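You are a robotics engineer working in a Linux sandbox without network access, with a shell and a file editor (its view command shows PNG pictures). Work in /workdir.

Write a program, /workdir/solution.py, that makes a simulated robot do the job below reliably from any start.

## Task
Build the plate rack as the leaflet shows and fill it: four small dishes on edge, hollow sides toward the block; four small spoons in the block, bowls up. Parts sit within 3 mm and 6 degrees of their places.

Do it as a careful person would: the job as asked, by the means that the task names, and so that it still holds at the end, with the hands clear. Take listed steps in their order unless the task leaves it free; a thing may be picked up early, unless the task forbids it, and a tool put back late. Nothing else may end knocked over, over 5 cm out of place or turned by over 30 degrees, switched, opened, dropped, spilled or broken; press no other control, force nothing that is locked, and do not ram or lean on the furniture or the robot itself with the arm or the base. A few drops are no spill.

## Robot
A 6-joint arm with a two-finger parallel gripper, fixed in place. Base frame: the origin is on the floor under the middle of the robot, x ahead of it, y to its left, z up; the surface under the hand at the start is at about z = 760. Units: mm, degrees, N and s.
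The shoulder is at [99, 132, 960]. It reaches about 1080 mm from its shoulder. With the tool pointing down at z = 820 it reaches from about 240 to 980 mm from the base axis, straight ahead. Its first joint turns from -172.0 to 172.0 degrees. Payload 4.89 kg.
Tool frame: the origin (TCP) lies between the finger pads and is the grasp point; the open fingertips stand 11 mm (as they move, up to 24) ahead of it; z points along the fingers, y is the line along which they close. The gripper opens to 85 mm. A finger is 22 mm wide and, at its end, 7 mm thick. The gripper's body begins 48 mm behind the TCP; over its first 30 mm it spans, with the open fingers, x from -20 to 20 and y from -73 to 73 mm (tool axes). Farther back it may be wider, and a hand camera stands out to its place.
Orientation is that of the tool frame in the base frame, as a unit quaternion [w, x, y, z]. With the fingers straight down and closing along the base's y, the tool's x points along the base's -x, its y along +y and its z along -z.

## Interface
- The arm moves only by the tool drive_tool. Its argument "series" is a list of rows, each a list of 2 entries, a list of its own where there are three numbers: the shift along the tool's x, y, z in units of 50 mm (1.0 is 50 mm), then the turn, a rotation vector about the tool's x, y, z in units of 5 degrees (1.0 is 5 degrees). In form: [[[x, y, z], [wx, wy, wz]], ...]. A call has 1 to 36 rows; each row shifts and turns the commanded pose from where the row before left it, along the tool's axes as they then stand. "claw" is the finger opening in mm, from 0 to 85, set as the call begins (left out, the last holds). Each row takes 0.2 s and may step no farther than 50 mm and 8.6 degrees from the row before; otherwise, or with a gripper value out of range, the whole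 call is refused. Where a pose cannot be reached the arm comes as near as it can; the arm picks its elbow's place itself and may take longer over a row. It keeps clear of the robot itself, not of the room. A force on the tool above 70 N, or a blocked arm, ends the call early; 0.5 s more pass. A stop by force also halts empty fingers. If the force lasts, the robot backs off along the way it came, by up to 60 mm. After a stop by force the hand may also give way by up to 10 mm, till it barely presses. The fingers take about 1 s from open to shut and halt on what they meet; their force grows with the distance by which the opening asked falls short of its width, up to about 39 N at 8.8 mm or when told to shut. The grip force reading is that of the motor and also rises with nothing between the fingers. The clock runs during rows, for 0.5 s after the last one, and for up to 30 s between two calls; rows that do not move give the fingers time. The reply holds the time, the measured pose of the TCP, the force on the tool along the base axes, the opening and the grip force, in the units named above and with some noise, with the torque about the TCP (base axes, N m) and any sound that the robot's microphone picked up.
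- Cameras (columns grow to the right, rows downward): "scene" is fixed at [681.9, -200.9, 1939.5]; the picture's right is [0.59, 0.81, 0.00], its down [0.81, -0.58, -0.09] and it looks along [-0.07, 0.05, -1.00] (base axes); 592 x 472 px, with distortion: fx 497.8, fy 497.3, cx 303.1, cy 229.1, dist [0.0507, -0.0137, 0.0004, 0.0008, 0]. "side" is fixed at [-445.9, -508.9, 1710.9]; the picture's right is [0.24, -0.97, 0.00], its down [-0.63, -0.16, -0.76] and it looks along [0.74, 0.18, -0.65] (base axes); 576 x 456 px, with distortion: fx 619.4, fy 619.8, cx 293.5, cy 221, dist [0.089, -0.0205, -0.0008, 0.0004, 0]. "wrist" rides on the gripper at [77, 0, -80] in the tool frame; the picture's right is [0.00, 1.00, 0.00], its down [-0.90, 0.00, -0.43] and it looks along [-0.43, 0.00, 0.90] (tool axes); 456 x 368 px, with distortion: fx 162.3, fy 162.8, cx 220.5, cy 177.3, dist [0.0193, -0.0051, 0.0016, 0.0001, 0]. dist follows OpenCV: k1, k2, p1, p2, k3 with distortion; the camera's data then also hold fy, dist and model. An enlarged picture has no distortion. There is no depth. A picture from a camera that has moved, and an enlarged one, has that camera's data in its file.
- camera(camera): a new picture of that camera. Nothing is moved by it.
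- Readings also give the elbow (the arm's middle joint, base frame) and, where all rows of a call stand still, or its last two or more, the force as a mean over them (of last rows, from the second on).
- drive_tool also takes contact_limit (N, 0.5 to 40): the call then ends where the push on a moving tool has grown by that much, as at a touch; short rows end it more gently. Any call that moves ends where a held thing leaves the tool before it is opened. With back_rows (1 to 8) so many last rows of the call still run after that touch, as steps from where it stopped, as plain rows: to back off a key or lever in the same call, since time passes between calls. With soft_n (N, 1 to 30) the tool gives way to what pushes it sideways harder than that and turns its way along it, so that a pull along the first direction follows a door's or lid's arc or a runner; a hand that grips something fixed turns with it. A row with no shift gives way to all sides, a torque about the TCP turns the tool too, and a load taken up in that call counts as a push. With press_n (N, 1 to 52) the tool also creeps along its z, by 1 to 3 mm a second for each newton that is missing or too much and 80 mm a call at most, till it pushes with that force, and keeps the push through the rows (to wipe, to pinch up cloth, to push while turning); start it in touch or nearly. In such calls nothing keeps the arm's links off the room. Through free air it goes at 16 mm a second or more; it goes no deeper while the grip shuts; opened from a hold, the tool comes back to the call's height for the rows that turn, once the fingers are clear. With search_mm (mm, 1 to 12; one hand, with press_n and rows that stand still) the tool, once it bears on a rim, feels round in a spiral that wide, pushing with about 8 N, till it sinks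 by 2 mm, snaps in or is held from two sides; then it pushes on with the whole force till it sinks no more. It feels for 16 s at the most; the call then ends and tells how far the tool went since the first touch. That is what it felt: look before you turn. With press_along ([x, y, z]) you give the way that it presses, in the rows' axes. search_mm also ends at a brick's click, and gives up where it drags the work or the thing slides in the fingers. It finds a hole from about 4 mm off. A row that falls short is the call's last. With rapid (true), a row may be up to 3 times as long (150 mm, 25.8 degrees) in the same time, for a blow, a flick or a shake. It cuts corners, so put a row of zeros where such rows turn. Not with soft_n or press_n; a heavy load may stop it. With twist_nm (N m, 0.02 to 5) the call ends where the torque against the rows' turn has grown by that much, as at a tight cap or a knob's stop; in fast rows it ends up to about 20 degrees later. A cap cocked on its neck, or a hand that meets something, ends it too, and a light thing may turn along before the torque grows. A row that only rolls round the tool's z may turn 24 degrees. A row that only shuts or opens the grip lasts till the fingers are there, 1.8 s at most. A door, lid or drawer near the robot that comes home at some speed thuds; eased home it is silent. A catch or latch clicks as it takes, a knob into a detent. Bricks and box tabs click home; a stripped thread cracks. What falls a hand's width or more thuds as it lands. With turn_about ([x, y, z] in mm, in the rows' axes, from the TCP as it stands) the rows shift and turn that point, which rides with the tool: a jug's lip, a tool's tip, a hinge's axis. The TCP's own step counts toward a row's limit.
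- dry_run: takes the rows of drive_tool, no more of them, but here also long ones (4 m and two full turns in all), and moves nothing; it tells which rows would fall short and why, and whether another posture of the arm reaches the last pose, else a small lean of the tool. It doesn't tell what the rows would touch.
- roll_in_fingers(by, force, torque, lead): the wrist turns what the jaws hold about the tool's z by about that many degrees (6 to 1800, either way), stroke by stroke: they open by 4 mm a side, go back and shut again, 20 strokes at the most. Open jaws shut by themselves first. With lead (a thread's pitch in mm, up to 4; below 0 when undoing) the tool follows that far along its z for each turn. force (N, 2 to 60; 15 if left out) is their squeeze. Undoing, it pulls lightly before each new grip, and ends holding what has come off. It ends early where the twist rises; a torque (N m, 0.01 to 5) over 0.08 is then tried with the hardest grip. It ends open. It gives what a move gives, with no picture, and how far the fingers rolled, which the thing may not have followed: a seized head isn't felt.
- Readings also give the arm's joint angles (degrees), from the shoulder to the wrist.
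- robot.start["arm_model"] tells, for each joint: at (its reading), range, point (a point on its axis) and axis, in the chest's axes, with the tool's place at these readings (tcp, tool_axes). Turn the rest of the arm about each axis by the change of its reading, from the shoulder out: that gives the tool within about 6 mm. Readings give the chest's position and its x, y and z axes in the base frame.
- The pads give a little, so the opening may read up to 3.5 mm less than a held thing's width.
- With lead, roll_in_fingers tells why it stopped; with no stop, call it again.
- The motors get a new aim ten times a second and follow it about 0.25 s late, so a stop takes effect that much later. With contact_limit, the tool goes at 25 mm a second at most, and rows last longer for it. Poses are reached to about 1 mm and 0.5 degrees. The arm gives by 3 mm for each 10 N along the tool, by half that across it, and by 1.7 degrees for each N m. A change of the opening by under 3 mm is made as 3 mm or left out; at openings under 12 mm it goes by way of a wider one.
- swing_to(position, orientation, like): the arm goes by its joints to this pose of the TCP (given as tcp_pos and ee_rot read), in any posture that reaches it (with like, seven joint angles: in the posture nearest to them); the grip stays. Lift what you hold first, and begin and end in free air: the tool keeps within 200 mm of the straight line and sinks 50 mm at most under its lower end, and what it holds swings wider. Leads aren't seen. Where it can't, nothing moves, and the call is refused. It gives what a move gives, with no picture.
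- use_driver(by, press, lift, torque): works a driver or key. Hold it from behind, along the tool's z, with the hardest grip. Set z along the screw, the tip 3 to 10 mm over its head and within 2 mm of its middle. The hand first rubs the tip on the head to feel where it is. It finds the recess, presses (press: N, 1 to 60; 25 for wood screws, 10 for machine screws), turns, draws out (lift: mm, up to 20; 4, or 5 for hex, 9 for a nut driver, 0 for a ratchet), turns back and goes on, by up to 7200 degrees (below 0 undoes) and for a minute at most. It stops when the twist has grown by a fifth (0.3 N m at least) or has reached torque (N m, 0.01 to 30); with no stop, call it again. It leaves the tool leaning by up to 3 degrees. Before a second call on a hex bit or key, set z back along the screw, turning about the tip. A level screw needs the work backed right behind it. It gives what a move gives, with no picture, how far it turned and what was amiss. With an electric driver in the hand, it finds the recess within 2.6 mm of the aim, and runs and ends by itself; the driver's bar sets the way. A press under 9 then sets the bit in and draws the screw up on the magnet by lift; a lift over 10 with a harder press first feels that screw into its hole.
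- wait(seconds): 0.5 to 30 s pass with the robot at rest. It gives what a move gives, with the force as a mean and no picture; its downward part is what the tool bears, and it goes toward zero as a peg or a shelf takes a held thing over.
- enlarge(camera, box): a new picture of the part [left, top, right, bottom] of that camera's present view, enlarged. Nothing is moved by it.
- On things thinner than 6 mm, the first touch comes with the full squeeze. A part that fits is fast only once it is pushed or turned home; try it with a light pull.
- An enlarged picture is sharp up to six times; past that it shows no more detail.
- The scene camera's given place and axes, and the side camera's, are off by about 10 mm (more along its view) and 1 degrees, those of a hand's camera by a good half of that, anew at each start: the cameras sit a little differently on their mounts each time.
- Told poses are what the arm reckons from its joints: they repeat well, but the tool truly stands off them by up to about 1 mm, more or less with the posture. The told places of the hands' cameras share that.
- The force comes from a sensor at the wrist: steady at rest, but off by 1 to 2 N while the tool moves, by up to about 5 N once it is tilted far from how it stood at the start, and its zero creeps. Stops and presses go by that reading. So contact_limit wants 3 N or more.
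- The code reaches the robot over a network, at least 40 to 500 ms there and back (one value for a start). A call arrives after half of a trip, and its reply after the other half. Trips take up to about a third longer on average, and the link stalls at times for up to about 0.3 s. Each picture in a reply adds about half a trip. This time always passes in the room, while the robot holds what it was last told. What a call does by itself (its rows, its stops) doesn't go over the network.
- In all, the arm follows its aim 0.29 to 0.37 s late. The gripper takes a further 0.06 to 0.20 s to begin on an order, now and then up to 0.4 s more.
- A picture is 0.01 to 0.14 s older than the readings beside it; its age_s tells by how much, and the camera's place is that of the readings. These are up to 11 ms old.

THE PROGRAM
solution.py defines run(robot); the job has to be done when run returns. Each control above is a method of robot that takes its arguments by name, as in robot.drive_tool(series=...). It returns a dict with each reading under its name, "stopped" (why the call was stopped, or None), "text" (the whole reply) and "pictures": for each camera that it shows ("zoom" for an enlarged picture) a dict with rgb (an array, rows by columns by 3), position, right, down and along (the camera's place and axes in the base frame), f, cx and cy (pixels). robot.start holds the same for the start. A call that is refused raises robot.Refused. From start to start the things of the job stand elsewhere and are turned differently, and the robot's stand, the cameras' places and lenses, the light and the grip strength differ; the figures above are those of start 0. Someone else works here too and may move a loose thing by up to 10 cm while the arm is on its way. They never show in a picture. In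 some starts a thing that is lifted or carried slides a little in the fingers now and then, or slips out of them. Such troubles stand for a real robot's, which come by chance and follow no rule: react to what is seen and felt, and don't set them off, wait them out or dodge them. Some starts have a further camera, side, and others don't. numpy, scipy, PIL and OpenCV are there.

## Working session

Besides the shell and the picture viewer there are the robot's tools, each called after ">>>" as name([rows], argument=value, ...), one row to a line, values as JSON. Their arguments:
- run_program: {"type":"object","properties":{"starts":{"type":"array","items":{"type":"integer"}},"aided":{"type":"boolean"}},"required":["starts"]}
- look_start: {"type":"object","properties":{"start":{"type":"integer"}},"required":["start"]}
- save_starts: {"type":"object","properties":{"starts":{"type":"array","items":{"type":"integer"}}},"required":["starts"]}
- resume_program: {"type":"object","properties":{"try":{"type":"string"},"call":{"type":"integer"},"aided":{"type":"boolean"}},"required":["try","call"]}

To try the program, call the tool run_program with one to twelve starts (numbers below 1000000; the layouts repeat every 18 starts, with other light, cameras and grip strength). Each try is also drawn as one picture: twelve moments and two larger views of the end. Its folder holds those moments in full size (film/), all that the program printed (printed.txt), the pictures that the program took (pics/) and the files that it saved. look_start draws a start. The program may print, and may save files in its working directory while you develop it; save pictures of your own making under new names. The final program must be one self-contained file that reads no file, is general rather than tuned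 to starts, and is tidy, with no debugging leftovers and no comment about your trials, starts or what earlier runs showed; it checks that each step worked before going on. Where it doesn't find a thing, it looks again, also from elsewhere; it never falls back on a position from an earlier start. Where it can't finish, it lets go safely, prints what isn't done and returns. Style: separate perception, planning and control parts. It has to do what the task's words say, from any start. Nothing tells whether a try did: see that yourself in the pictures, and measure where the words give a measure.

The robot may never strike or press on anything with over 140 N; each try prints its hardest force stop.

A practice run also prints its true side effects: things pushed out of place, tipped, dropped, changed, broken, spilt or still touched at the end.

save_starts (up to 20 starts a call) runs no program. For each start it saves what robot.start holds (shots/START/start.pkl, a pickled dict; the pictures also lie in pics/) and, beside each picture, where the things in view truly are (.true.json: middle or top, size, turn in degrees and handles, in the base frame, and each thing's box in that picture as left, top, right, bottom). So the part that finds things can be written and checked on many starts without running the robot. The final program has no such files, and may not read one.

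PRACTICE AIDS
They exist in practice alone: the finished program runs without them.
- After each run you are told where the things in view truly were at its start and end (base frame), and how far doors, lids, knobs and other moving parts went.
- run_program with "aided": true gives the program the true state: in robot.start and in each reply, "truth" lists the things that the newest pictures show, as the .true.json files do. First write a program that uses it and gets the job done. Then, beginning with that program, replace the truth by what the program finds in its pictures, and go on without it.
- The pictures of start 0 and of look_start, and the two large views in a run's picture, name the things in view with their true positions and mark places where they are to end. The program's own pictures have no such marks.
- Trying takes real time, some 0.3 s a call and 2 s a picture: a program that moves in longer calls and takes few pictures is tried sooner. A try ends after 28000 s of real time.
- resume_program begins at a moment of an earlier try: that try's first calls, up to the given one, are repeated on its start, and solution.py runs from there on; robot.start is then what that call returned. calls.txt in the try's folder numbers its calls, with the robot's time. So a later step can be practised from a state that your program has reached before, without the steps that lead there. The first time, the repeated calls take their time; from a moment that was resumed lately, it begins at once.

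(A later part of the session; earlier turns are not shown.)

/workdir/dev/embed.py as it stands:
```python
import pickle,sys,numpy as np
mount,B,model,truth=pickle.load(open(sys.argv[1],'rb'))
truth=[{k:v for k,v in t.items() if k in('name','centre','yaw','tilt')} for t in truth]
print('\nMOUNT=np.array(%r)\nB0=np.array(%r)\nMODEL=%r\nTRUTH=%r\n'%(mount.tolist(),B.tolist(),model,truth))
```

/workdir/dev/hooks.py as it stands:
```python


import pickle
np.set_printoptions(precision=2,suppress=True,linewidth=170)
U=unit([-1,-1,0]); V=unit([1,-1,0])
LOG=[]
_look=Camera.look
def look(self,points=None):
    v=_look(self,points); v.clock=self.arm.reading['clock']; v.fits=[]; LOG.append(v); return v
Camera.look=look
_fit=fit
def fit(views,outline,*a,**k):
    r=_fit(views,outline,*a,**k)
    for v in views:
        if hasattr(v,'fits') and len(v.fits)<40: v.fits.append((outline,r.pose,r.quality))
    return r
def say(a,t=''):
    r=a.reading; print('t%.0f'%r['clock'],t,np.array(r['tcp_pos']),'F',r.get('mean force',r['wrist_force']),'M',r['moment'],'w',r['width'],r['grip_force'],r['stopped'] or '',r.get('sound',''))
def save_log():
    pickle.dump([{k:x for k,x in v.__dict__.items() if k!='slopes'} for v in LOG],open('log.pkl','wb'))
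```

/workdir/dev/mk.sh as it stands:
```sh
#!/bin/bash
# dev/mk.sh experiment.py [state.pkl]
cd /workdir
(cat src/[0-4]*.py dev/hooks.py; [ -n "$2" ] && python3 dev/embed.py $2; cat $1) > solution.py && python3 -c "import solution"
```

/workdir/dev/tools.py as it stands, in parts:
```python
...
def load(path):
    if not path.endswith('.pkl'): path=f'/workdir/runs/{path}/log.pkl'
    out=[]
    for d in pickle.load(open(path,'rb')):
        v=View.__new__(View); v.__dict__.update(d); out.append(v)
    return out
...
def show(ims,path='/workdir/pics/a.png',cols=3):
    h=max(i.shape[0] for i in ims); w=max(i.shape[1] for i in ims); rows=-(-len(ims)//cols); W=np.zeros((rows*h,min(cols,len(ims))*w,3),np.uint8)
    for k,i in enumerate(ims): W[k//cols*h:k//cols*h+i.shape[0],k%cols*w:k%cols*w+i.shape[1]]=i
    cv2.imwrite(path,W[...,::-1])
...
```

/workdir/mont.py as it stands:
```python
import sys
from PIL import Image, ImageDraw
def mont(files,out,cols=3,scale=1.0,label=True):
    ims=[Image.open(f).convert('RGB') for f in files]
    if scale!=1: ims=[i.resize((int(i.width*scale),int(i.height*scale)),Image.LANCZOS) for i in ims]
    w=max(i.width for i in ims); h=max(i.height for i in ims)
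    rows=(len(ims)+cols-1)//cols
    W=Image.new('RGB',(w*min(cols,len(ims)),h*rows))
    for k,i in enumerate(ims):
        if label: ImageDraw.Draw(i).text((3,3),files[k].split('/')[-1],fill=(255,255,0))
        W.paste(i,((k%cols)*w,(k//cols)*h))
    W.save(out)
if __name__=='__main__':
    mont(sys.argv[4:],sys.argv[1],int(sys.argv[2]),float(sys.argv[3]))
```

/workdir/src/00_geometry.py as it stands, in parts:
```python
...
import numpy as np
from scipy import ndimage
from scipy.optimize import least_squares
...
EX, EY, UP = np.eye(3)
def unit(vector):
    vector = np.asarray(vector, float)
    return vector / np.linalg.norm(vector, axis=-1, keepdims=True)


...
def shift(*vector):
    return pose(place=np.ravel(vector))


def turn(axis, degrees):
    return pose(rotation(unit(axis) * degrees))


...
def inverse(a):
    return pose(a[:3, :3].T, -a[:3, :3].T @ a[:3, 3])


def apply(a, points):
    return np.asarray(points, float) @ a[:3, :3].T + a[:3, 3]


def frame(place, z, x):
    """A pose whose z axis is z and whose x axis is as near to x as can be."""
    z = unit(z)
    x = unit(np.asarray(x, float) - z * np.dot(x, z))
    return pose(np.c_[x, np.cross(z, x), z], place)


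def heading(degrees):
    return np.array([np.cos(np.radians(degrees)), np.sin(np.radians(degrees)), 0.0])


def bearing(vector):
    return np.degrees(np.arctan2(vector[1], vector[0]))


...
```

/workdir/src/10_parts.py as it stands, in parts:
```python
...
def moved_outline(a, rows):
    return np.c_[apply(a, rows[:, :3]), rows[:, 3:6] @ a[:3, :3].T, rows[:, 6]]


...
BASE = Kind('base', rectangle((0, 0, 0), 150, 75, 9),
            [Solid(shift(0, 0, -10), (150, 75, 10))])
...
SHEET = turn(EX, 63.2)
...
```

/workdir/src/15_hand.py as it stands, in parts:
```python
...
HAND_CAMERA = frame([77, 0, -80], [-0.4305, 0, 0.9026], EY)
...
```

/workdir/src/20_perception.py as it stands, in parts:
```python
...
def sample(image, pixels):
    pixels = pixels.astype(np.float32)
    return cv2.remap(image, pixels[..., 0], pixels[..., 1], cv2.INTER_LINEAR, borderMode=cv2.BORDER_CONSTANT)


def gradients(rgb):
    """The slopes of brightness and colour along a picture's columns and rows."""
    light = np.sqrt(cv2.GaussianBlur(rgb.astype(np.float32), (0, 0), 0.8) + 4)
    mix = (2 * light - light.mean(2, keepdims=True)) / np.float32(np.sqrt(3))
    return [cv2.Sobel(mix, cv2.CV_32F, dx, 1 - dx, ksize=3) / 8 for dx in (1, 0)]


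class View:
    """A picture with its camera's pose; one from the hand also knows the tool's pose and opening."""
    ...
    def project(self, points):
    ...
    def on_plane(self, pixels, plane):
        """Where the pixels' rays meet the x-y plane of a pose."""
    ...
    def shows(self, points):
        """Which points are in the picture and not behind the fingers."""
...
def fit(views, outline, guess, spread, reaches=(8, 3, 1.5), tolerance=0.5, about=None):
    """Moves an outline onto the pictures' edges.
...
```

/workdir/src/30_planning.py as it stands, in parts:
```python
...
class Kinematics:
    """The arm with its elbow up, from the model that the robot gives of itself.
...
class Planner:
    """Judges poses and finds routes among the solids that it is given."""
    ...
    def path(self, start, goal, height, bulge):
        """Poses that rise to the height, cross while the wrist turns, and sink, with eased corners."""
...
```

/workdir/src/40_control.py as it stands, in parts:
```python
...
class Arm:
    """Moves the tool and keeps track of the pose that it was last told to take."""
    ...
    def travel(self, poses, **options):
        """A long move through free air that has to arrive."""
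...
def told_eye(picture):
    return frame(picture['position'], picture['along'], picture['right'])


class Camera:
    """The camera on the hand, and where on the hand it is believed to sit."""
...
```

```bash
cd /workdir && head -32 runs/017_start6/printed.txt | cut -c1-520; python3 dev/tools.py 017_start6 1 
```

```text
no route 73.42563728030623 -inf
no route 73.42563728030623 -inf
[([513.0, -265.0, 831.0], [6.0, 124.0, 130.0], -135.0, 0), ([534.0, -244.0, 831.0], [6.0, 124.0, 130.0], -135.0, 0), ([553.0, -225.0, 831.0], [6.0, 124.0, 130.0], -135.0, 3), ([579.0, -200.0, 831.0], [6.0, 124.0, 130.0], -135.0, 3), ([600.0, -179.0, 831.0], [6.0, 124.0, 130.0], -135.0, 3), ([568.0, -209.0, 849.0], [141.0, 141.0, 18.0], -37.0, 84), ([590.0, -188.0, 849.0], [141.0, 141.0, 18.0], -38.0, 84)]
spoon [ 211.72 -498.94  780.47] [ 0.71 -0.7   0.  ] 0.8801361930834796
t453 at [ 207.1 -494.8  798.1] F [0.0, -1.6, -1.2] M [0.18, 0.26, 0.02] w 18.9 0.0 stopped in row 4: the force on the tool changed by as much as was asked; the commanded pose now lies on the row's line, as far along as the tool got 
[ 2.24 -0.33 -1.37]
t456 gripped [ 207.2 -494.8  798.1] F [0.3, -1.09, -1.61] M [0.15, 0.25, 0.05] w 10.5 43.5  
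t459 lifted [ 207.  -494.5  847.9] F [0.3, -1.0, -2.8] M [0.24, 0.34, 0.01] w 10.5 44.3  
block [-0.67 -0.14  0.  ] 0.7701966915354586
in hand [-67.88  -0.11  -1.19] [ 0.   -0.95  0.02] 0.7898449552589727 20
t476 down [ 464.8 -352.4  872.8] F [-0.89, 0.9, 1.15] M [0.02, -0.07, -0.05] w 10.5 44.1  
   depth 29.63795214647496
t479 open [ 464.8 -352.4  872.8] F [-0.85, 0.88, 1.41] M [0.05, -0.07, -0.02] w 19.2 0.0  
spoon [ 189.04 -521.64  780.34] [ 0.71 -0.71 -0.  ] 0.8996285981091195
t506 at [ 184.8 -518.5  795.7] F [0.3, -0.9, -1.8] M [0.16, 0.29, 0.05] w 19.2 0.0  
[-0.15 -0.78 -0.78]
t508 gripped [ 184.8 -518.5  795.8] F [0.39, -1.07, -1.5] M [0.17, 0.26, 0.05] w 10.5 43.5  
t511 lifted [ 184.8 -518.3  845.3] F [0.3, -1.3, -2.7] M [0.24, 0.33, -0.01] w 10.5 43.4  
block [-0.47 -0.01  0.  ] 0.6510583604531786
in hand [-67.83  -0.52  -1.23] [-0.   -1.01  0.09] 0.7571284363434158 20
t527 down [ 444.2 -332.5  873.9] F [-0.95, 1.06, 1.2] M [0.05, -0.09, -0.02] w 10.5 43.4  
   depth 29.35350898260424
t530 open [ 444.3 -332.5  873.9] F [-0.87, 1.01, 1.43] M [0.04, -0.07, -0.03] w 19.2 0.1  
spoon [ 166.28 -544.19  781.04] [ 0.71 -0.7   0.  ] 0.8798892364283266
t551 at [ 162.5 -540.9  794.1] F [0.5, -1.1, -1.7] M [0.16, 0.29, 0.06] w 19.2 0.2  
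[-0.06 -0.34  0.25]
t554 gripped [ 162.5 -540.9  794.1] F [0.34, -1.09, -1.81] M [0.18, 0.29, 0.04] w 10.5 43.8  
t557 lifted [ 162.9 -540.7  844.1] F [0.2, -0.9, -2.9] M [0.24, 0.39, 0.0] w 10.5 43.6  
block [-0.49 -0.14  0.  ] 0.5678253116039541
in hand [-67.78  -0.37  -1.48] [ 0.   -1.22  0.06] 0.7527135247058439 20
t569 down [ 425.3 -312.9  902.6] F [-0.53, 0.49, 1.35] M [0.04, -0.08, -0.03] w 10.5 44.1  
   depth 0.8882588306810248
```

View /workdir/pics/a.png

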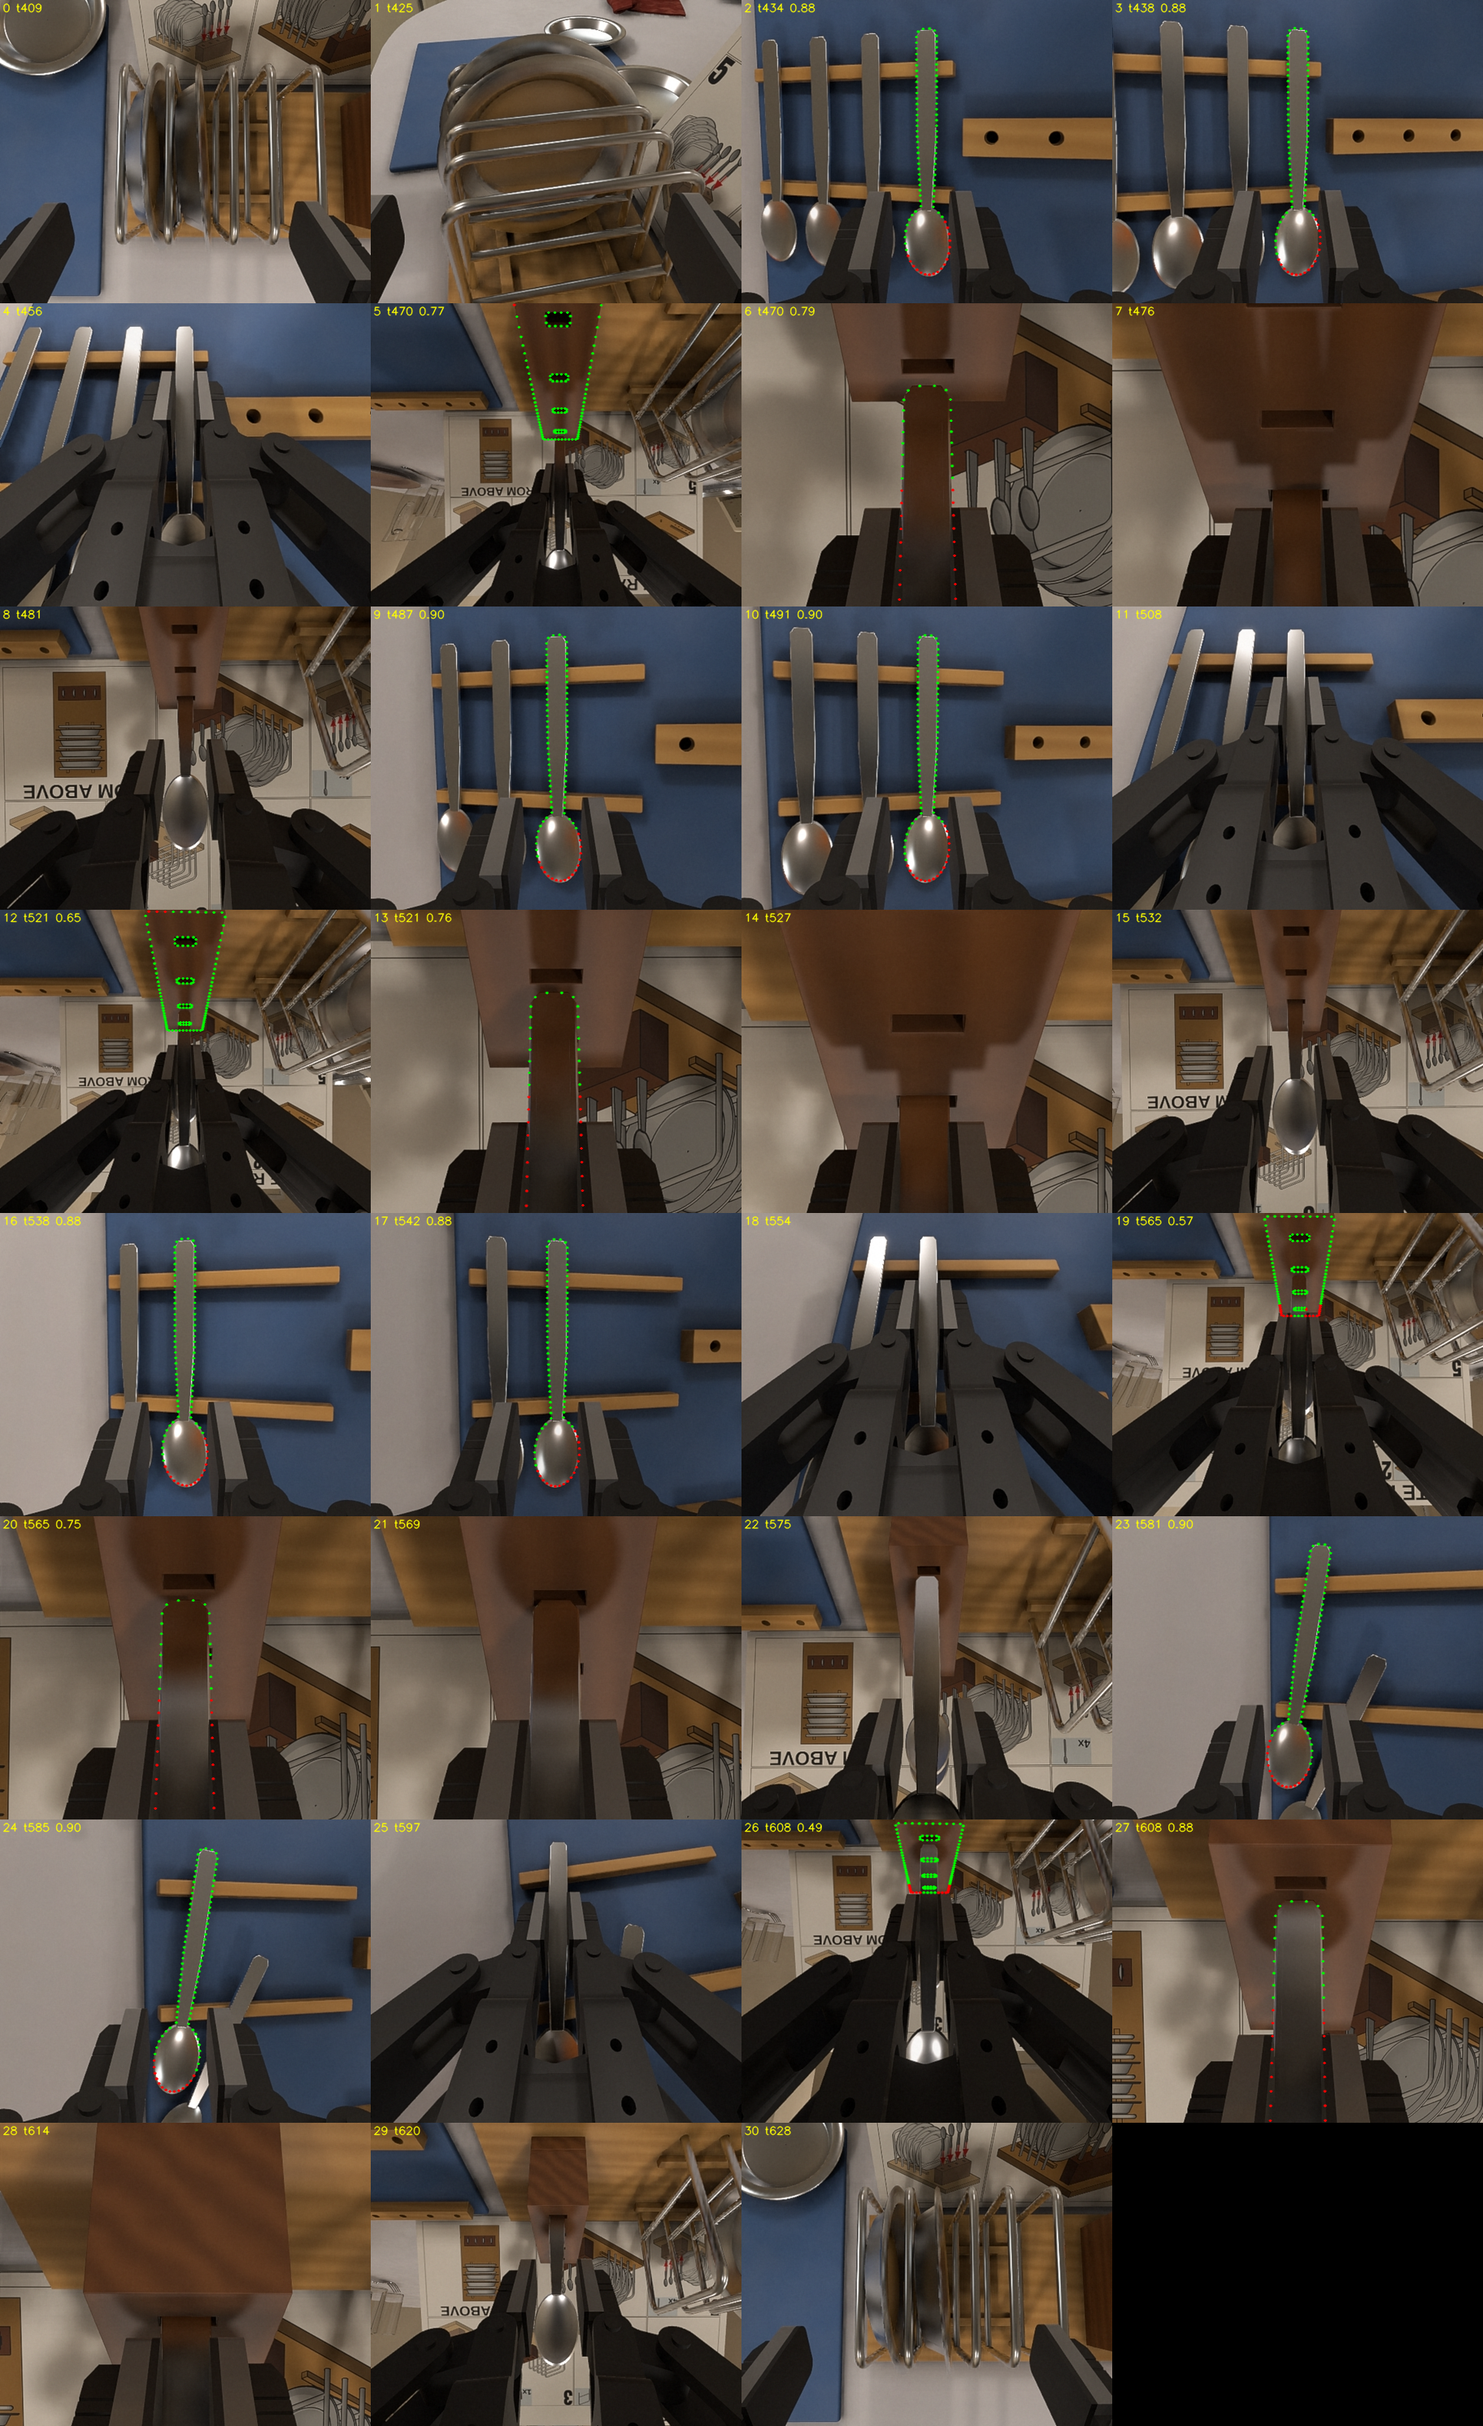

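```bash
cd /workdir && cat > src/22_search.py <<'E'


class Survey:
    """Pictures laid onto level planes round a spot, where outlines are sought at any place and turn."""

    CELL = 2.5

    def __init__(self, views, centre, radius):
        self.views, self.radius, self.spectra = views, radius, {}
        self.count = fft.next_fast_len(int(2 * radius / self.CELL))
        self.corner = np.asarray(centre[:2], float) - self.count * self.CELL / 2

    def spectrum(self, height):
        """The edges on one plane, as complex numbers with twice their direction, transformed."""
        if height not in self.spectra:
            few = self.count // 6
            steps = (np.arange(few) + 0.5) * self.count / few - 0.5
            points = np.dstack([*(np.stack(np.meshgrid(steps, steps), -1) * self.CELL + self.corner).transpose(2, 0, 1),
                                np.full((few, few), float(height))])
            total, cover = np.zeros((self.count, self.count), np.complex64), 1e-3
            for view in self.views:
                pixels, weight = (cv2.resize(a.astype(np.float32), total.shape) for a in (
                    view.project(points), view.shows(points) * unit(view.eye[:3, 3] - points)[..., 2] ** 3))
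                slope_x, slope_y = gradients(sample(view.rgb, pixels))
                field = ((slope_x + 1j * slope_y) ** 2) @ np.ones(3, np.float32)
                total += weight * field / (np.abs(field) + 0.03)
                cover += weight
            self.spectra[height] = fft.fft2(total / cover)
        return self.spectra[height]

    def candidates(self, outline, rest, turns, count):
        """The likeliest poses of an outline that lies as 'rest' tells, turned about the vertical."""
        rows = moved_outline(rest, outline)
        rows = rows[np.abs(rows[:, 5]) < 0.3]
        heights = np.round((rows[:, 2] - rest[2, 3]) / 12) * 12 + rest[2, 3]
        scores = []
        for degrees in turns:
            turned, product = moved_outline(turn(UP, degrees), rows), 0
            for height in np.unique(heights):
                layer = turned[heights == height]
                template = np.zeros((self.count, self.count), np.complex64)
                cells = np.round(layer[:, :2] / self.CELL).astype(int) % self.count
                np.add.at(template, (cells[:, 1], cells[:, 0]), (layer[:, 4] - 1j * layer[:, 3]) ** 2)
                product = product + self.spectrum(round(height)) * fft.fft2(template).conj()
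            scores.append(fft.ifft2(product).real / len(rows))
        best = np.max(scores, axis=0)
        peaks = np.argwhere(best == ndimage.maximum_filter(best, 9))
        peaks = peaks[np.argsort(-best[tuple(peaks.T)])[:count]]
        return [(best[row, column], shift(*self.corner + self.CELL * np.array([column, row]), 0)
                 @ turn(UP, turns[np.argmax([score[row, column] for score in scores])]) @ rest) for row, column in peaks]
E
sed -i 's/^from scipy import ndimage/from scipy import fft, ndimage/' src/00_geometry.py
cat > dev/t6.py <<'E'
exec(open('dev/tools.py').read().split("if __name__")[0])
for s in range(18):
    st=pickle.load(open(f'shots/{s}/start.pkl','rb')); p=st['pictures']['scene']; v=View(p,told_eye(p))
    T=json.load(open(glob.glob(f'shots/{s}/pics/*scene.true.json')[0]))['things']
    b=[t for t in T if t['name']=='plate rack base'][0]
    t0=time.time(); S=Survey([v],v.on_plane(v.centre,shift(0,0,760))[0],650)
    c=S.candidates(BASE.outline,shift(0,0,780),range(0,180,3),4)
    print(s,round(time.time()-t0,1),[(round(float(q),2),int(np.linalg.norm(P[:2,3]-b['centre'][:2])),round(fit([v],BASE.outline,P,[5,5,10,0,0,2],(10,5,4),1.5).quality,2)) for q,P in c])
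E
python3 dev/t6.py
```

```text
0 0.4 [(0.94, 15, np.float64(0.93)), (0.63, 335, np.float64(0.67)), (0.62, 35, np.float64(0.63)), (0.62, 250, np.float64(0.58))]
1 0.4 [(0.93, 35, np.float64(0.89)), (0.67, 26, np.float64(0.61)), (0.65, 297, np.float64(0.56)), (0.63, 380, np.float64(0.54))]
2 0.4 [(0.91, 25, np.float64(0.89)), (0.7, 510, np.float64(0.5)), (0.63, 351, np.float64(0.66)), (0.6, 318, np.float64(0.46))]
3 0.4 [(0.91, 3, np.float64(0.92)), (0.62, 29, np.float64(0.63)), (0.61, 324, np.float64(0.72)), (0.56, 84, np.float64(0.54))]
4 0.3 [(0.92, 22, np.float64(0.92)), (0.67, 46, np.float64(0.72)), (0.61, 355, np.float64(0.45)), (0.6, 370, np.float64(0.45))]
5 0.4 [(0.92, 26, np.float64(0.9)), (0.67, 18, np.float64(0.66)), (0.59, 62, np.float64(0.58)), (0.59, 376, np.float64(0.53))]
6 0.4 [(0.94, 11, np.float64(0.91)), (0.66, 14, np.float64(0.73)), (0.65, 40, np.float64(0.73)), (0.6, 172, np.float64(0.62))]
7 0.3 [(0.94, 22, np.float64(0.9)), (0.66, 10, np.float64(0.71)), (0.63, 390, np.float64(0.53)), (0.62, 49, np.float64(0.59))]
8 0.4 [(0.94, 16, np.float64(0.95)), (0.69, 38, np.float64(0.75)), (0.64, 31, np.float64(0.71)), (0.58, 257, np.float64(0.52))]
9 0.5 [(0.93, 24, np.float64(0.86)), (0.64, 349, np.float64(0.56)), (0.63, 44, np.float64(0.59)), (0.59, 79, np.float64(0.54))]
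10 0.5 [(0.92, 9, np.float64(0.91)), (0.64, 363, np.float64(0.52)), (0.64, 272, np.float64(0.6)), (0.61, 38, np.float64(0.58))]
11 0.3 [(0.91, 26, np.float64(0.88)), (0.67, 604, np.float64(0.53)), (0.66, 17, np.float64(0.67)), (0.65, 52, np.float64(0.66))]
12 0.4 [(0.92, 2, np.float64(0.95)), (0.65, 28, np.float64(0.66)), (0.63, 367, np.float64(0.57)), (0.62, 353, np.float64(0.58))]
13 0.4 [(0.93, 40, np.float64(0.91)), (0.62, 29, np.float64(0.58)), (0.61, 80, np.float64(0.65)), (0.6, 306, np.float64(0.53))]
14 0.4 [(0.91, 24, np.float64(0.84)), (0.66, 364, np.float64(0.6)), (0.61, 286, np.float64(0.58)), (0.59, 58, np.float64(0.56))]
15 0.5 [(0.91, 6, np.float64(0.92)), (0.64, 256, np.float64(0.6)), (0.63, 21, np.float64(0.68)), (0.57, 563, 0.0)]
16 0.4 [(0.84, 18, np.float64(0.91)), (0.61, 373, np.float64(0.47)), (0.6, 355, np.float64(0.54)), (0.56, 38, np.float64(0.55))]
17 0.4 [(0.76, 17, np.float64(0.79)), (0.62, 23, np.float64(0.69)), (0.62, 245, np.float64(0.59)), (0.62, 240, np.float64(0.57))]
```

```bash
cd /workdir && cat > dev/e12.py <<'E'
def run(robot):
    a=Arm(robot); cam=Camera(a); kin=Kinematics(robot.start); pl=Planner(kin,[])
    p=robot.start['pictures']['scene']; v=View(p,told_eye(p))
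    B=Survey([v],v.on_plane(v.centre,shift(0,0,760))[0],650).candidates(BASE.outline,shift(0,0,780),range(0,180,3),1)[0][1]
    T=a.aim.copy(); T[2,3]=1160; a.travel([T],claw=85)
    b0=bearing(B[:3,3])
    for d in np.arange(45,-70,-16):
        h=heading(b0+d); T=frame(h*650+UP*1160,-UP-h*.15,-h)
        a.travel(pl.path(a.aim,T,1160,0))
        pic=robot.enlarge(camera='wrist',box=[70,50,380,300])['pictures']['zoom']
        v=View(pic,told_eye(pic),told_eye(pic)@inverse(HAND_CAMERA),a.opening); v.clock=0; v.fits=[]; LOG.append(v)
    save_log()
E
dev/mk.sh dev/e12.py
```

```text
(no output)
```

>>> run_program(starts=[2,3,9,12,13,16], aided=true)

```text
start 2: the program ran to its end; ended at 25 s after 17 calls; force stops 0; side effects: none; picture: runs/018_start2/film.png
truly, at the start (base frame, mm): plate rack base middle [526.0, -202.0, 776.0], turned -144.0 degrees; wire divider middle [394.0, -384.0, 833.0], turned -135.0 degrees; wire divider middle [371.0, -407.0, 833.0], turned -135.0 degrees; wire divider middle [348.0, -429.0, 833.0], turned -135.0 degrees; wire divider middle [326.0, -452.0, 833.0], turned -135.0 degrees; wire divider middle [303.0, -475.0, 833.0], turned -135.0 degrees; small steel dish middle [800.0, 118.0, 777.0], turned 45.0 degrees; small steel dish middle [683.0, 0.0, 777.0], turned 45.0 degrees; small steel dish middle [1005.0, 10.0, 777.0], turned -126.0 degrees; small steel dish middle [859.0, -168.0, 777.0], turned 48.0 degrees; spoon block middle [267.0, -337.0, 798.0], turned -45.0 degrees; small steel spoon middle [248.0, -464.0, 778.0], turned -135.0 degrees; small steel spoon middle [225.0, -487.0, 778.0], turned -135.0 degrees; small steel spoon middle [202.0, -509.0, 778.0], turned -135.0 degrees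; small steel spoon middle [180.0, -532.0, 778.0], turned -135.0 degrees; large blue board middle [801.0, 0.0, 764.0], turned -135.0 degrees
truly, at the end (base frame, mm): plate rack base middle [526.0, -202.0, 776.0], turned -144.0 degrees; wire divider middle [394.0, -384.0, 833.0], turned -135.0 degrees; wire divider middle [371.0, -407.0, 833.0], turned -135.0 degrees; wire divider middle [348.0, -429.0, 833.0], turned -135.0 degrees; wire divider middle [326.0, -452.0, 833.0], turned -135.0 degrees; wire divider middle [303.0, -475.0, 833.0], turned -135.0 degrees; small steel dish middle [800.0, 118.0, 777.0], turned 45.0 degrees; small steel dish middle [683.0, 0.0, 777.0], turned 45.0 degrees; small steel dish middle [1005.0, 10.0, 777.0], turned -126.0 degrees; small steel dish middle [859.0, -168.0, 777.0], turned 48.0 degrees; spoon block middle [267.0, -337.0, 798.0], turned -45.0 degrees; small steel spoon middle [248.0, -464.0, 778.0], turned -135.0 degrees; small steel spoon middle [225.0, -487.0, 778.0], turned -135.0 degrees; small steel spoon middle [202.0, -509.0, 778.0], turned -135.0 degrees; small steel spoon middle [180.0, -532.0, 778.0], turned -135.0 degrees; lid middle [209.0, -781.0, 997.0], turned 45.0 degrees

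start 3: the program ran to its end; ended at 31 s after 17 calls; force stops 0; side effects: none; picture: runs/018_start3/film.png
truly, at the start (base frame, mm): plate rack base middle [544.0, -233.0, 776.0], turned -135.0 degrees; wire divider middle [394.0, -384.0, 833.0], turned -135.0 degrees; wire divider middle [371.0, -407.0, 833.0], turned -135.0 degrees; wire divider middle [348.0, -429.0, 833.0], turned -135.0 degrees; wire divider middle [326.0, -452.0, 833.0], turned -135.0 degrees; wire divider middle [303.0, -475.0, 833.0], turned -135.0 degrees; small steel dish middle [811.0, 118.0, 777.0], turned 46.0 degrees; small steel dish middle [696.0, -1.0, 777.0], turned 46.0 degrees; small steel dish middle [986.0, -35.0, 777.0], turned -113.0 degrees; small steel dish middle [838.0, -145.0, 777.0], turned 53.0 degrees; spoon block middle [342.0, -253.0, 796.0], turned -66.0 degrees; small steel spoon middle [248.0, -464.0, 778.0], turned -135.0 degrees; small steel spoon middle [225.0, -487.0, 778.0], turned -135.0 degrees; small steel spoon middle [202.0, -509.0, 778.0], turned -135.0 degrees; small steel spoon middle [180.0, -532.0, 778.0], turned -135.0 degrees; plate rack leaflet middle [626.0, -413.0, 893.0], turned -135.0 degrees
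truly, at the end (base frame, mm): plate rack base middle [544.0, -233.0, 776.0], turned -135.0 degrees; wire divider middle [394.0, -384.0, 833.0], turned -135.0 degrees; wire divider middle [371.0, -407.0, 833.0], turned -135.0 degrees; wire divider middle [348.0, -429.0, 833.0], turned -135.0 degrees; wire divider middle [326.0, -452.0, 833.0], turned -135.0 degrees; wire divider middle [303.0, -475.0, 833.0], turned -135.0 degrees; small steel dish middle [811.0, 118.0, 777.0], turned 46.0 degrees; small steel dish middle [696.0, -1.0, 777.0], turned 46.0 degrees; small steel dish middle [986.0, -35.0, 777.0], turned -113.0 degrees; small steel dish middle [838.0, -145.0, 777.0], turned 53.0 degrees; spoon block middle [342.0, -253.0, 796.0], turned -66.0 degrees; small steel spoon middle [248.0, -464.0, 778.0], turned -135.0 degrees; small steel spoon middle [225.0, -487.0, 778.0], turned -135.0 degrees; small steel spoon middle [202.0, -509.0, 778.0], turned -135.0 degrees; small steel spoon middle [180.0, -532.0, 778.0], turned -135.0 degrees; lid middle [209.0, -781.0, 997.0], turned 45.0 degrees

start 9: the program ran to its end; ended at 24 s after 17 calls; force stops 0; side effects: none; picture: runs/018_start9/film.png
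truly, at the start (base frame, mm): plate rack base middle [686.0, -304.0, 776.0], turned -135.0 degrees; wire divider middle [535.0, -455.0, 833.0], turned -135.0 degrees; wire divider middle [512.0, -478.0, 833.0], turned -135.0 degrees; wire divider middle [490.0, -500.0, 833.0], turned -135.0 degrees; wire divider middle [467.0, -523.0, 833.0], turned -135.0 degrees; wire divider middle [444.0, -545.0, 833.0], turned -135.0 degrees; small steel dish middle [912.0, 56.0, 777.0], turned 50.0 degrees; small steel dish middle [806.0, -71.0, 777.0], turned 50.0 degrees; small steel dish middle [1120.0, -12.0, 776.0], turned 9.0 degrees; small steel dish middle [933.0, -178.0, 777.0], turned 50.0 degrees; spoon block middle [622.0, -162.0, 790.0], turned 96.0 degrees; small steel spoon middle [389.0, -535.0, 778.0], turned -135.0 degrees; small steel spoon middle [366.0, -557.0, 778.0], turned -135.0 degrees; small steel spoon middle [344.0, -580.0, 778.0], turned -135.0 degrees; small steel spoon middle [321.0, -603.0, 778.0], turned -135.0 degrees
truly, at the end (base frame, mm): plate rack base middle [686.0, -304.0, 776.0], turned -135.0 degrees; wire divider middle [535.0, -455.0, 833.0], turned -135.0 degrees; wire divider middle [512.0, -478.0, 833.0], turned -135.0 degrees; wire divider middle [490.0, -500.0, 833.0], turned -135.0 degrees; wire divider middle [467.0, -523.0, 833.0], turned -135.0 degrees; wire divider middle [444.0, -545.0, 833.0], turned -135.0 degrees; small steel dish middle [912.0, 56.0, 777.0], turned 50.0 degrees; small steel dish middle [806.0, -71.0, 777.0], turned 50.0 degrees; small steel dish middle [1120.0, -12.0, 776.0], turned 9.0 degrees; small steel dish middle [933.0, -178.0, 777.0], turned 50.0 degrees; spoon block middle [622.0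, -162.0, 790.0], turned 96.0 degrees; small steel spoon middle [389.0, -535.0, 778.0], turned -135.0 degrees; small steel spoon middle [366.0, -557.0, 778.0], turned -135.0 degrees; small steel spoon middle [344.0, -580.0, 778.0], turned -135.0 degrees; small steel spoon middle [321.0, -603.0, 778.0], turned -135.0 degrees; lid middle [350.0, -852.0, 997.0], turned 45.0 degrees

start 12: the program crashed; ended at 29 s after 18 calls; force stops 0; side effects: none; picture: runs/018_start12/film.png
truly, at the start (base frame, mm): plate rack base middle [452.0, -272.0, 776.0], turned -130.0 degrees; wire divider middle [323.0, -455.0, 833.0], turned -135.0 degrees; wire divider middle [300.0, -478.0, 833.0], turned -135.0 degrees; wire divider middle [278.0, -500.0, 833.0], turned -135.0 degrees; wire divider middle [255.0, -523.0, 833.0], turned -135.0 degrees; wire divider middle [232.0, -545.0, 833.0], turned -135.0 degrees; small steel dish middle [767.0, 39.0, 777.0], turned 44.0 degrees; small steel dish middle [647.0, -76.0, 777.0], turned 44.0 degrees; small steel dish middle [890.0, -91.0, 777.0], turned 44.0 degrees; small steel dish middle [762.0, -195.0, 777.0], turned 44.0 degrees; spoon block middle [216.0, -383.0, 798.0], turned -36.0 degrees; small steel spoon middle [177.0, -535.0, 778.0], turned -135.0 degrees; small steel spoon middle [154.0, -557.0, 778.0], turned -135.0 degrees; small steel spoon middle [132.0, -580.0, 778.0], turned -135.0 degrees; small steel spoon middle [109.0, -603.0, 778.0], turned -135.0 degrees; small blue board middle [209.0, -513.0, 771.0], turned -135.0 degrees
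truly, at the end (base frame, mm): plate rack base middle [452.0, -272.0, 776.0], turned -130.0 degrees; wire divider middle [323.0, -455.0, 833.0], turned -135.0 degrees; wire divider middle [300.0, -478.0, 833.0], turned -135.0 degrees; wire divider middle [278.0, -500.0, 833.0], turned -135.0 degrees; wire divider middle [255.0, -523.0, 833.0], turned -135.0 degrees; wire divider middle [232.0, -545.0, 833.0], turned -135.0 degrees; small steel dish middle [767.0, 39.0, 777.0], turned 44.0 degrees; small steel dish middle [647.0, -76.0, 777.0], turned 44.0 degrees; small steel dish middle [890.0, -91.0, 777.0], turned 44.0 degrees; small steel dish middle [762.0, -195.0, 777.0], turned 44.0 degrees; spoon block middle [216.0, -383.0, 798.0], turned -36.0 degrees; small steel spoon middle [177.0, -535.0, 778.0], turned -135.0 degrees; small steel spoon middle [154.0, -557.0, 778.0], turned -135.0 degrees; small steel spoon middle [132.0, -580.0, 778.0], turned -135.0 degrees; small steel spoon middle [109.0, -603.0, 778.0], turned -135.0 degrees; lid middle [138.0, -852.0, 997.0], turned 45.0 degrees
Traceback (most recent call last):
  File "solution.py", line 750, in run
    a.travel(pl.path(a.aim,T,1160,0))
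    ~~~~~~~~^^^^^^^^^^^^^^^^^^^^^^^^^
  File "solution.py", line 672, in travel
    raise Mishap('the arm fell short')
<run_path>.Mishap: the arm fell short

start 13: the program ran to its end; ended at 25 s after 17 calls; force stops 0; side effects: none; picture: runs/018_start13/film.png
truly, at the start (base frame, mm): plate rack base middle [638.0, -246.0, 776.0], turned -140.0 degrees; wire divider middle [500.0, -420.0, 833.0], turned -135.0 degrees; wire divider middle [477.0, -442.0, 833.0], turned -135.0 degrees; wire divider middle [454.0, -465.0, 833.0], turned -135.0 degrees; wire divider middle [432.0, -488.0, 833.0], turned -135.0 degrees; wire divider middle [409.0, -510.0, 833.0], turned -135.0 degrees; small steel dish middle [935.0, 93.0, 777.0], turned 39.0 degrees; small steel dish middle [806.0, -12.0, 777.0], turned 39.0 degrees; small steel dish middle [1101.0, -14.0, 777.0], turned -35.0 degrees; small steel dish middle [911.0, -141.0, 777.0], turned 39.0 degrees; spoon block middle [357.0, -366.0, 798.0], turned -90.0 degrees; small steel spoon middle [353.0, -499.0, 778.0], turned -135.0 degrees; small steel spoon middle [331.0, -522.0, 778.0], turned -135.0 degrees; small steel spoon middle [308.0, -545.0, 778.0], turned -135.0 degrees; small steel spoon middle [286.0, -567.0, 778.0], turned -135.0 degrees; plate rack leaflet middle [732.0, -449.0, 893.0], turned -135.0 degrees
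truly, at the end (base frame, mm): plate rack base middle [638.0, -246.0, 776.0], turned -140.0 degrees; wire divider middle [500.0, -420.0, 833.0], turned -135.0 degrees; wire divider middle [477.0, -442.0, 833.0], turned -135.0 degrees; wire divider middle [454.0, -465.0, 833.0], turned -135.0 degrees; wire divider middle [432.0, -488.0, 833.0], turned -135.0 degrees; wire divider middle [409.0, -510.0, 833.0], turned -135.0 degrees; small steel dish middle [935.0, 93.0, 777.0], turned 39.0 degrees; small steel dish middle [806.0, -12.0, 777.0], turned 39.0 degrees; small steel dish middle [1101.0, -14.0, 777.0], turned -35.0 degrees; small steel dish middle [911.0, -141.0, 777.0], turned 39.0 degrees; spoon block middle [357.0, -366.0, 798.0], turned -90.0 degrees; small steel spoon middle [353.0, -499.0, 778.0], turned -135.0 degrees; small steel spoon middle [331.0, -522.0, 778.0], turned -135.0 degrees; small steel spoon middle [308.0, -545.0, 778.0], turned -135.0 degrees; small steel spoon middle [286.0, -567.0, 778.0], turned -135.0 degrees; lid middle [314.0, -817.0, 997.0], turned 45.0 degrees

start 16: the program crashed; ended at 29 s after 18 calls; force stops 0; side effects: none; picture: runs/018_start16/film.png
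truly, at the start (base frame, mm): plate rack base middle [625.0, -332.0, 776.0], turned -134.0 degrees; wire divider middle [500.0, -490.0, 833.0], turned -135.0 degrees; wire divider middle [477.0, -513.0, 833.0], turned -135.0 degrees; wire divider middle [454.0, -536.0, 833.0], turned -135.0 degrees; wire divider middle [432.0, -558.0, 833.0], turned -135.0 degrees; wire divider middle [409.0, -581.0, 833.0], turned -135.0 degrees; small steel dish middle [928.0, 7.0, 777.0], turned 37.0 degrees; small steel dish middle [795.0, -93.0, 777.0], turned 37.0 degrees; small steel dish middle [1028.0, -126.0, 777.0], turned 37.0 degrees; small steel dish middle [954.0, -294.0, 775.0], turned -147.0 degrees; spoon block middle [373.0, -443.0, 798.0], turned -45.0 degrees; small steel spoon middle [354.0, -570.0, 778.0], turned -135.0 degrees; small steel spoon middle [331.0, -593.0, 778.0], turned -135.0 degrees; small steel spoon middle [308.0, -615.0, 778.0], turned -135.0 degrees; small steel spoon middle [286.0, -638.0, 778.0], turned -135.0 degrees; small blue board middle [385.0, -548.0, 771.0], turned -135.0 degrees
truly, at the end (base frame, mm): plate rack base middle [625.0, -332.0, 776.0], turned -134.0 degrees; wire divider middle [500.0, -490.0, 833.0], turned -135.0 degrees; wire divider middle [477.0, -513.0, 833.0], turned -135.0 degrees; wire divider middle [454.0, -536.0, 833.0], turned -135.0 degrees; wire divider middle [432.0, -558.0, 833.0], turned -135.0 degrees; wire divider middle [409.0, -581.0, 833.0], turned -135.0 degrees; small steel dish middle [928.0, 7.0, 777.0], turned 37.0 degrees; small steel dish middle [795.0, -93.0, 777.0], turned 37.0 degrees; small steel dish middle [1028.0, -126.0, 777.0], turned 37.0 degrees; small steel dish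 middle [954.0, -294.0, 775.0], turned -147.0 degrees; spoon block middle [373.0, -443.0, 798.0], turned -45.0 degrees; small steel spoon middle [354.0, -570.0, 778.0], turned -135.0 degrees; small steel spoon middle [331.0, -593.0, 778.0], turned -135.0 degrees; small steel spoon middle [308.0, -615.0, 778.0], turned -135.0 degrees; small steel spoon middle [286.0, -638.0, 778.0], turned -135.0 degrees
Traceback (most recent call last):
  File "solution.py", line 750, in run
    a.travel(pl.path(a.aim,T,1160,0))
    ~~~~~~~~^^^^^^^^^^^^^^^^^^^^^^^^^
  File "solution.py", line 672, in travel
    raise Mishap('the arm fell short')
<run_path>.Mishap: the arm fell short
```

```bash
cd /workdir && python3 dev/tools.py 018_start13 1 && python3 mont.py pics/b.png 2 1 runs/018_start12/film/11*.png runs/018_start16/film/11*.png; tail -5 runs/018_start12/calls.txt
```

```text
14 24.7 s drive_tool
15 25.0 s enlarge
16 27.1 s drive_tool
17 28.2 s drive_tool
18 29.3 s drive_tool
```

View /workdir/pics/a.png

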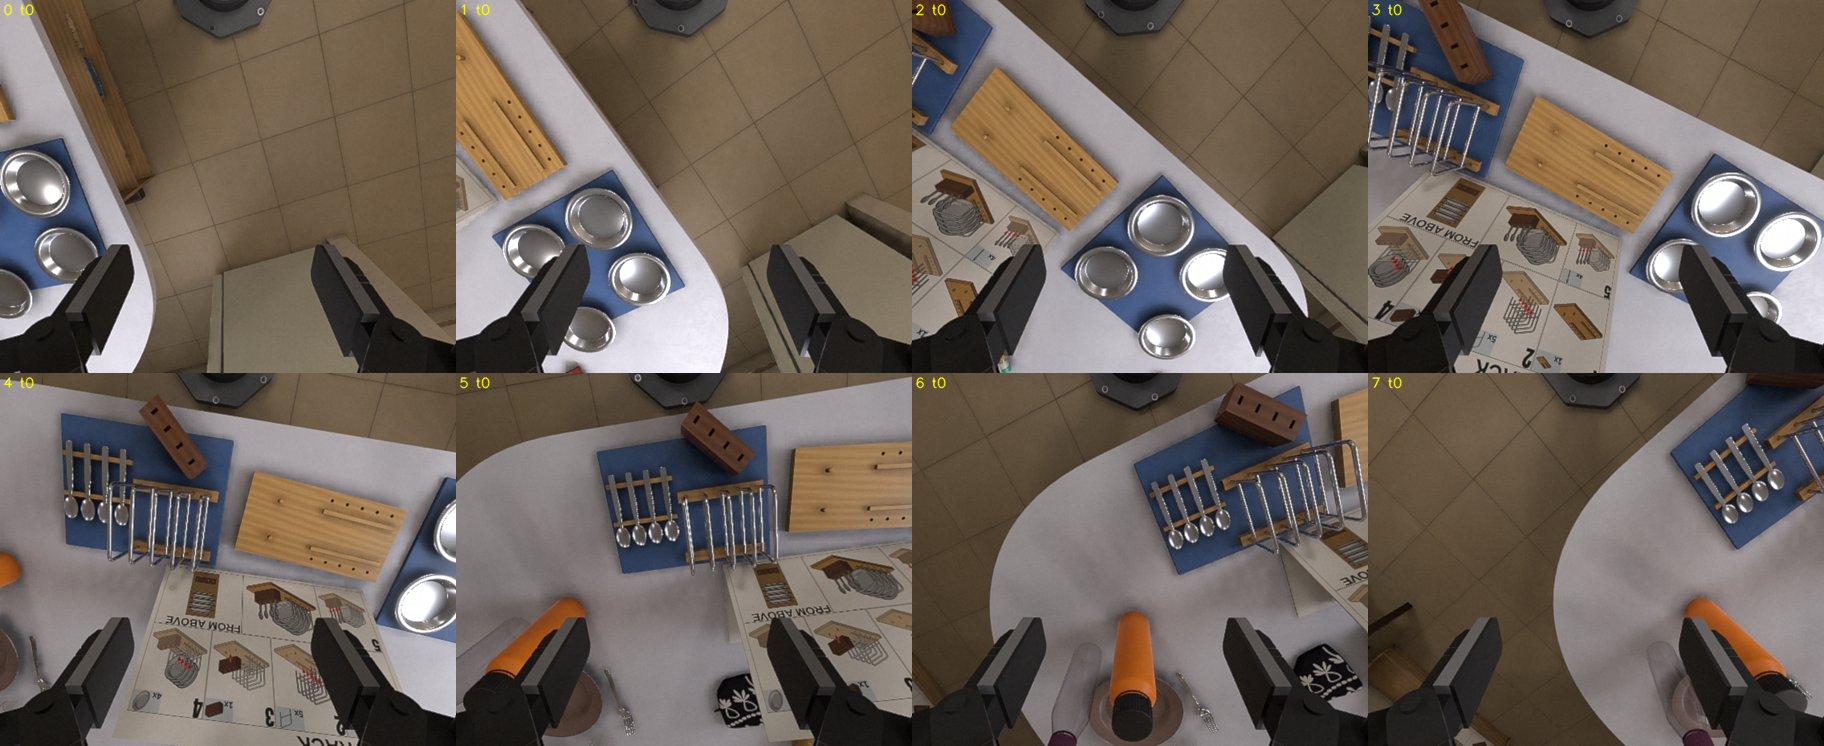

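View /workdir/pics/b.png

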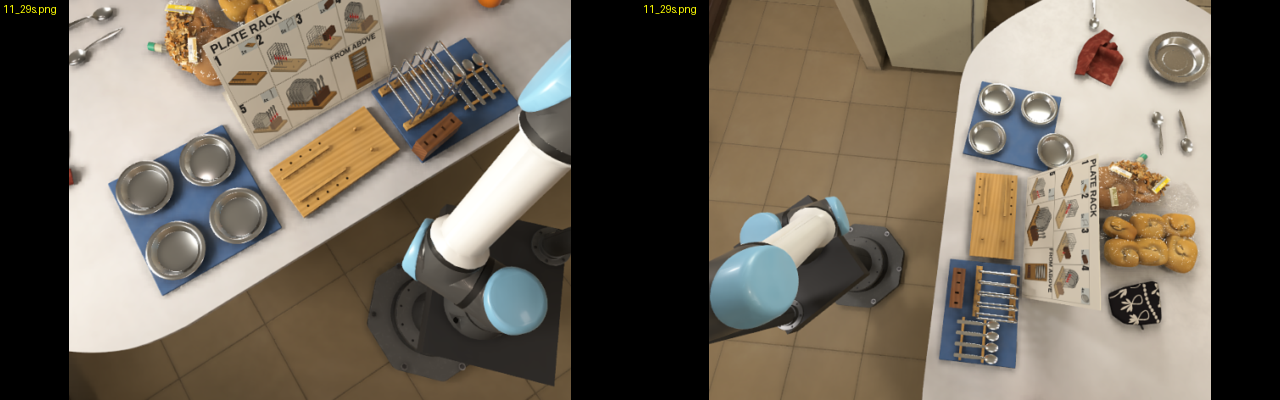

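```bash
cd /workdir && cat > dev/t7.py <<'E'
exec(open('dev/tools.py').read().split("if __name__")[0])
def truth(s):
    out={}
    for f in glob.glob(f'/workdir/shots/{s%18}/pics/*.true.json'):
        for t in json.load(open(f))['things']: out[(t['name'],tuple(t['centre']))]=t
    return list(out.values())
if __name__=='__main__':
  ims=[]
  for s,i in ((13,3),(13,4),(3,4),(2,4)):
    L=load(f'018_start{s}'); T=truth(s)
    o=min((np.array(t['centre']) for t in T if t['name']=='wire divider'),key=lambda c:c@U)-213*U; o[2]=760
    F=frame(o+69*U+89*V,UP,U)@SHEET
    xx,yy=np.meshgrid(np.arange(-240,240,.6),np.arange(320,-20,-.6))
    im=sample(L[i].rgb,L[i].project(apply(F,np.dstack([xx,yy,0*xx])))).copy()
    for x in range(-200,201,50):
        for y in range(0,301,50): cv2.circle(im,(int((x+240)/.6),int((320-y)/.6)),2,(0,255,0),-1)
    ims.append(im)
  show(ims,cols=2)
E
python3 dev/t7.py
```

```text
(no output)
```

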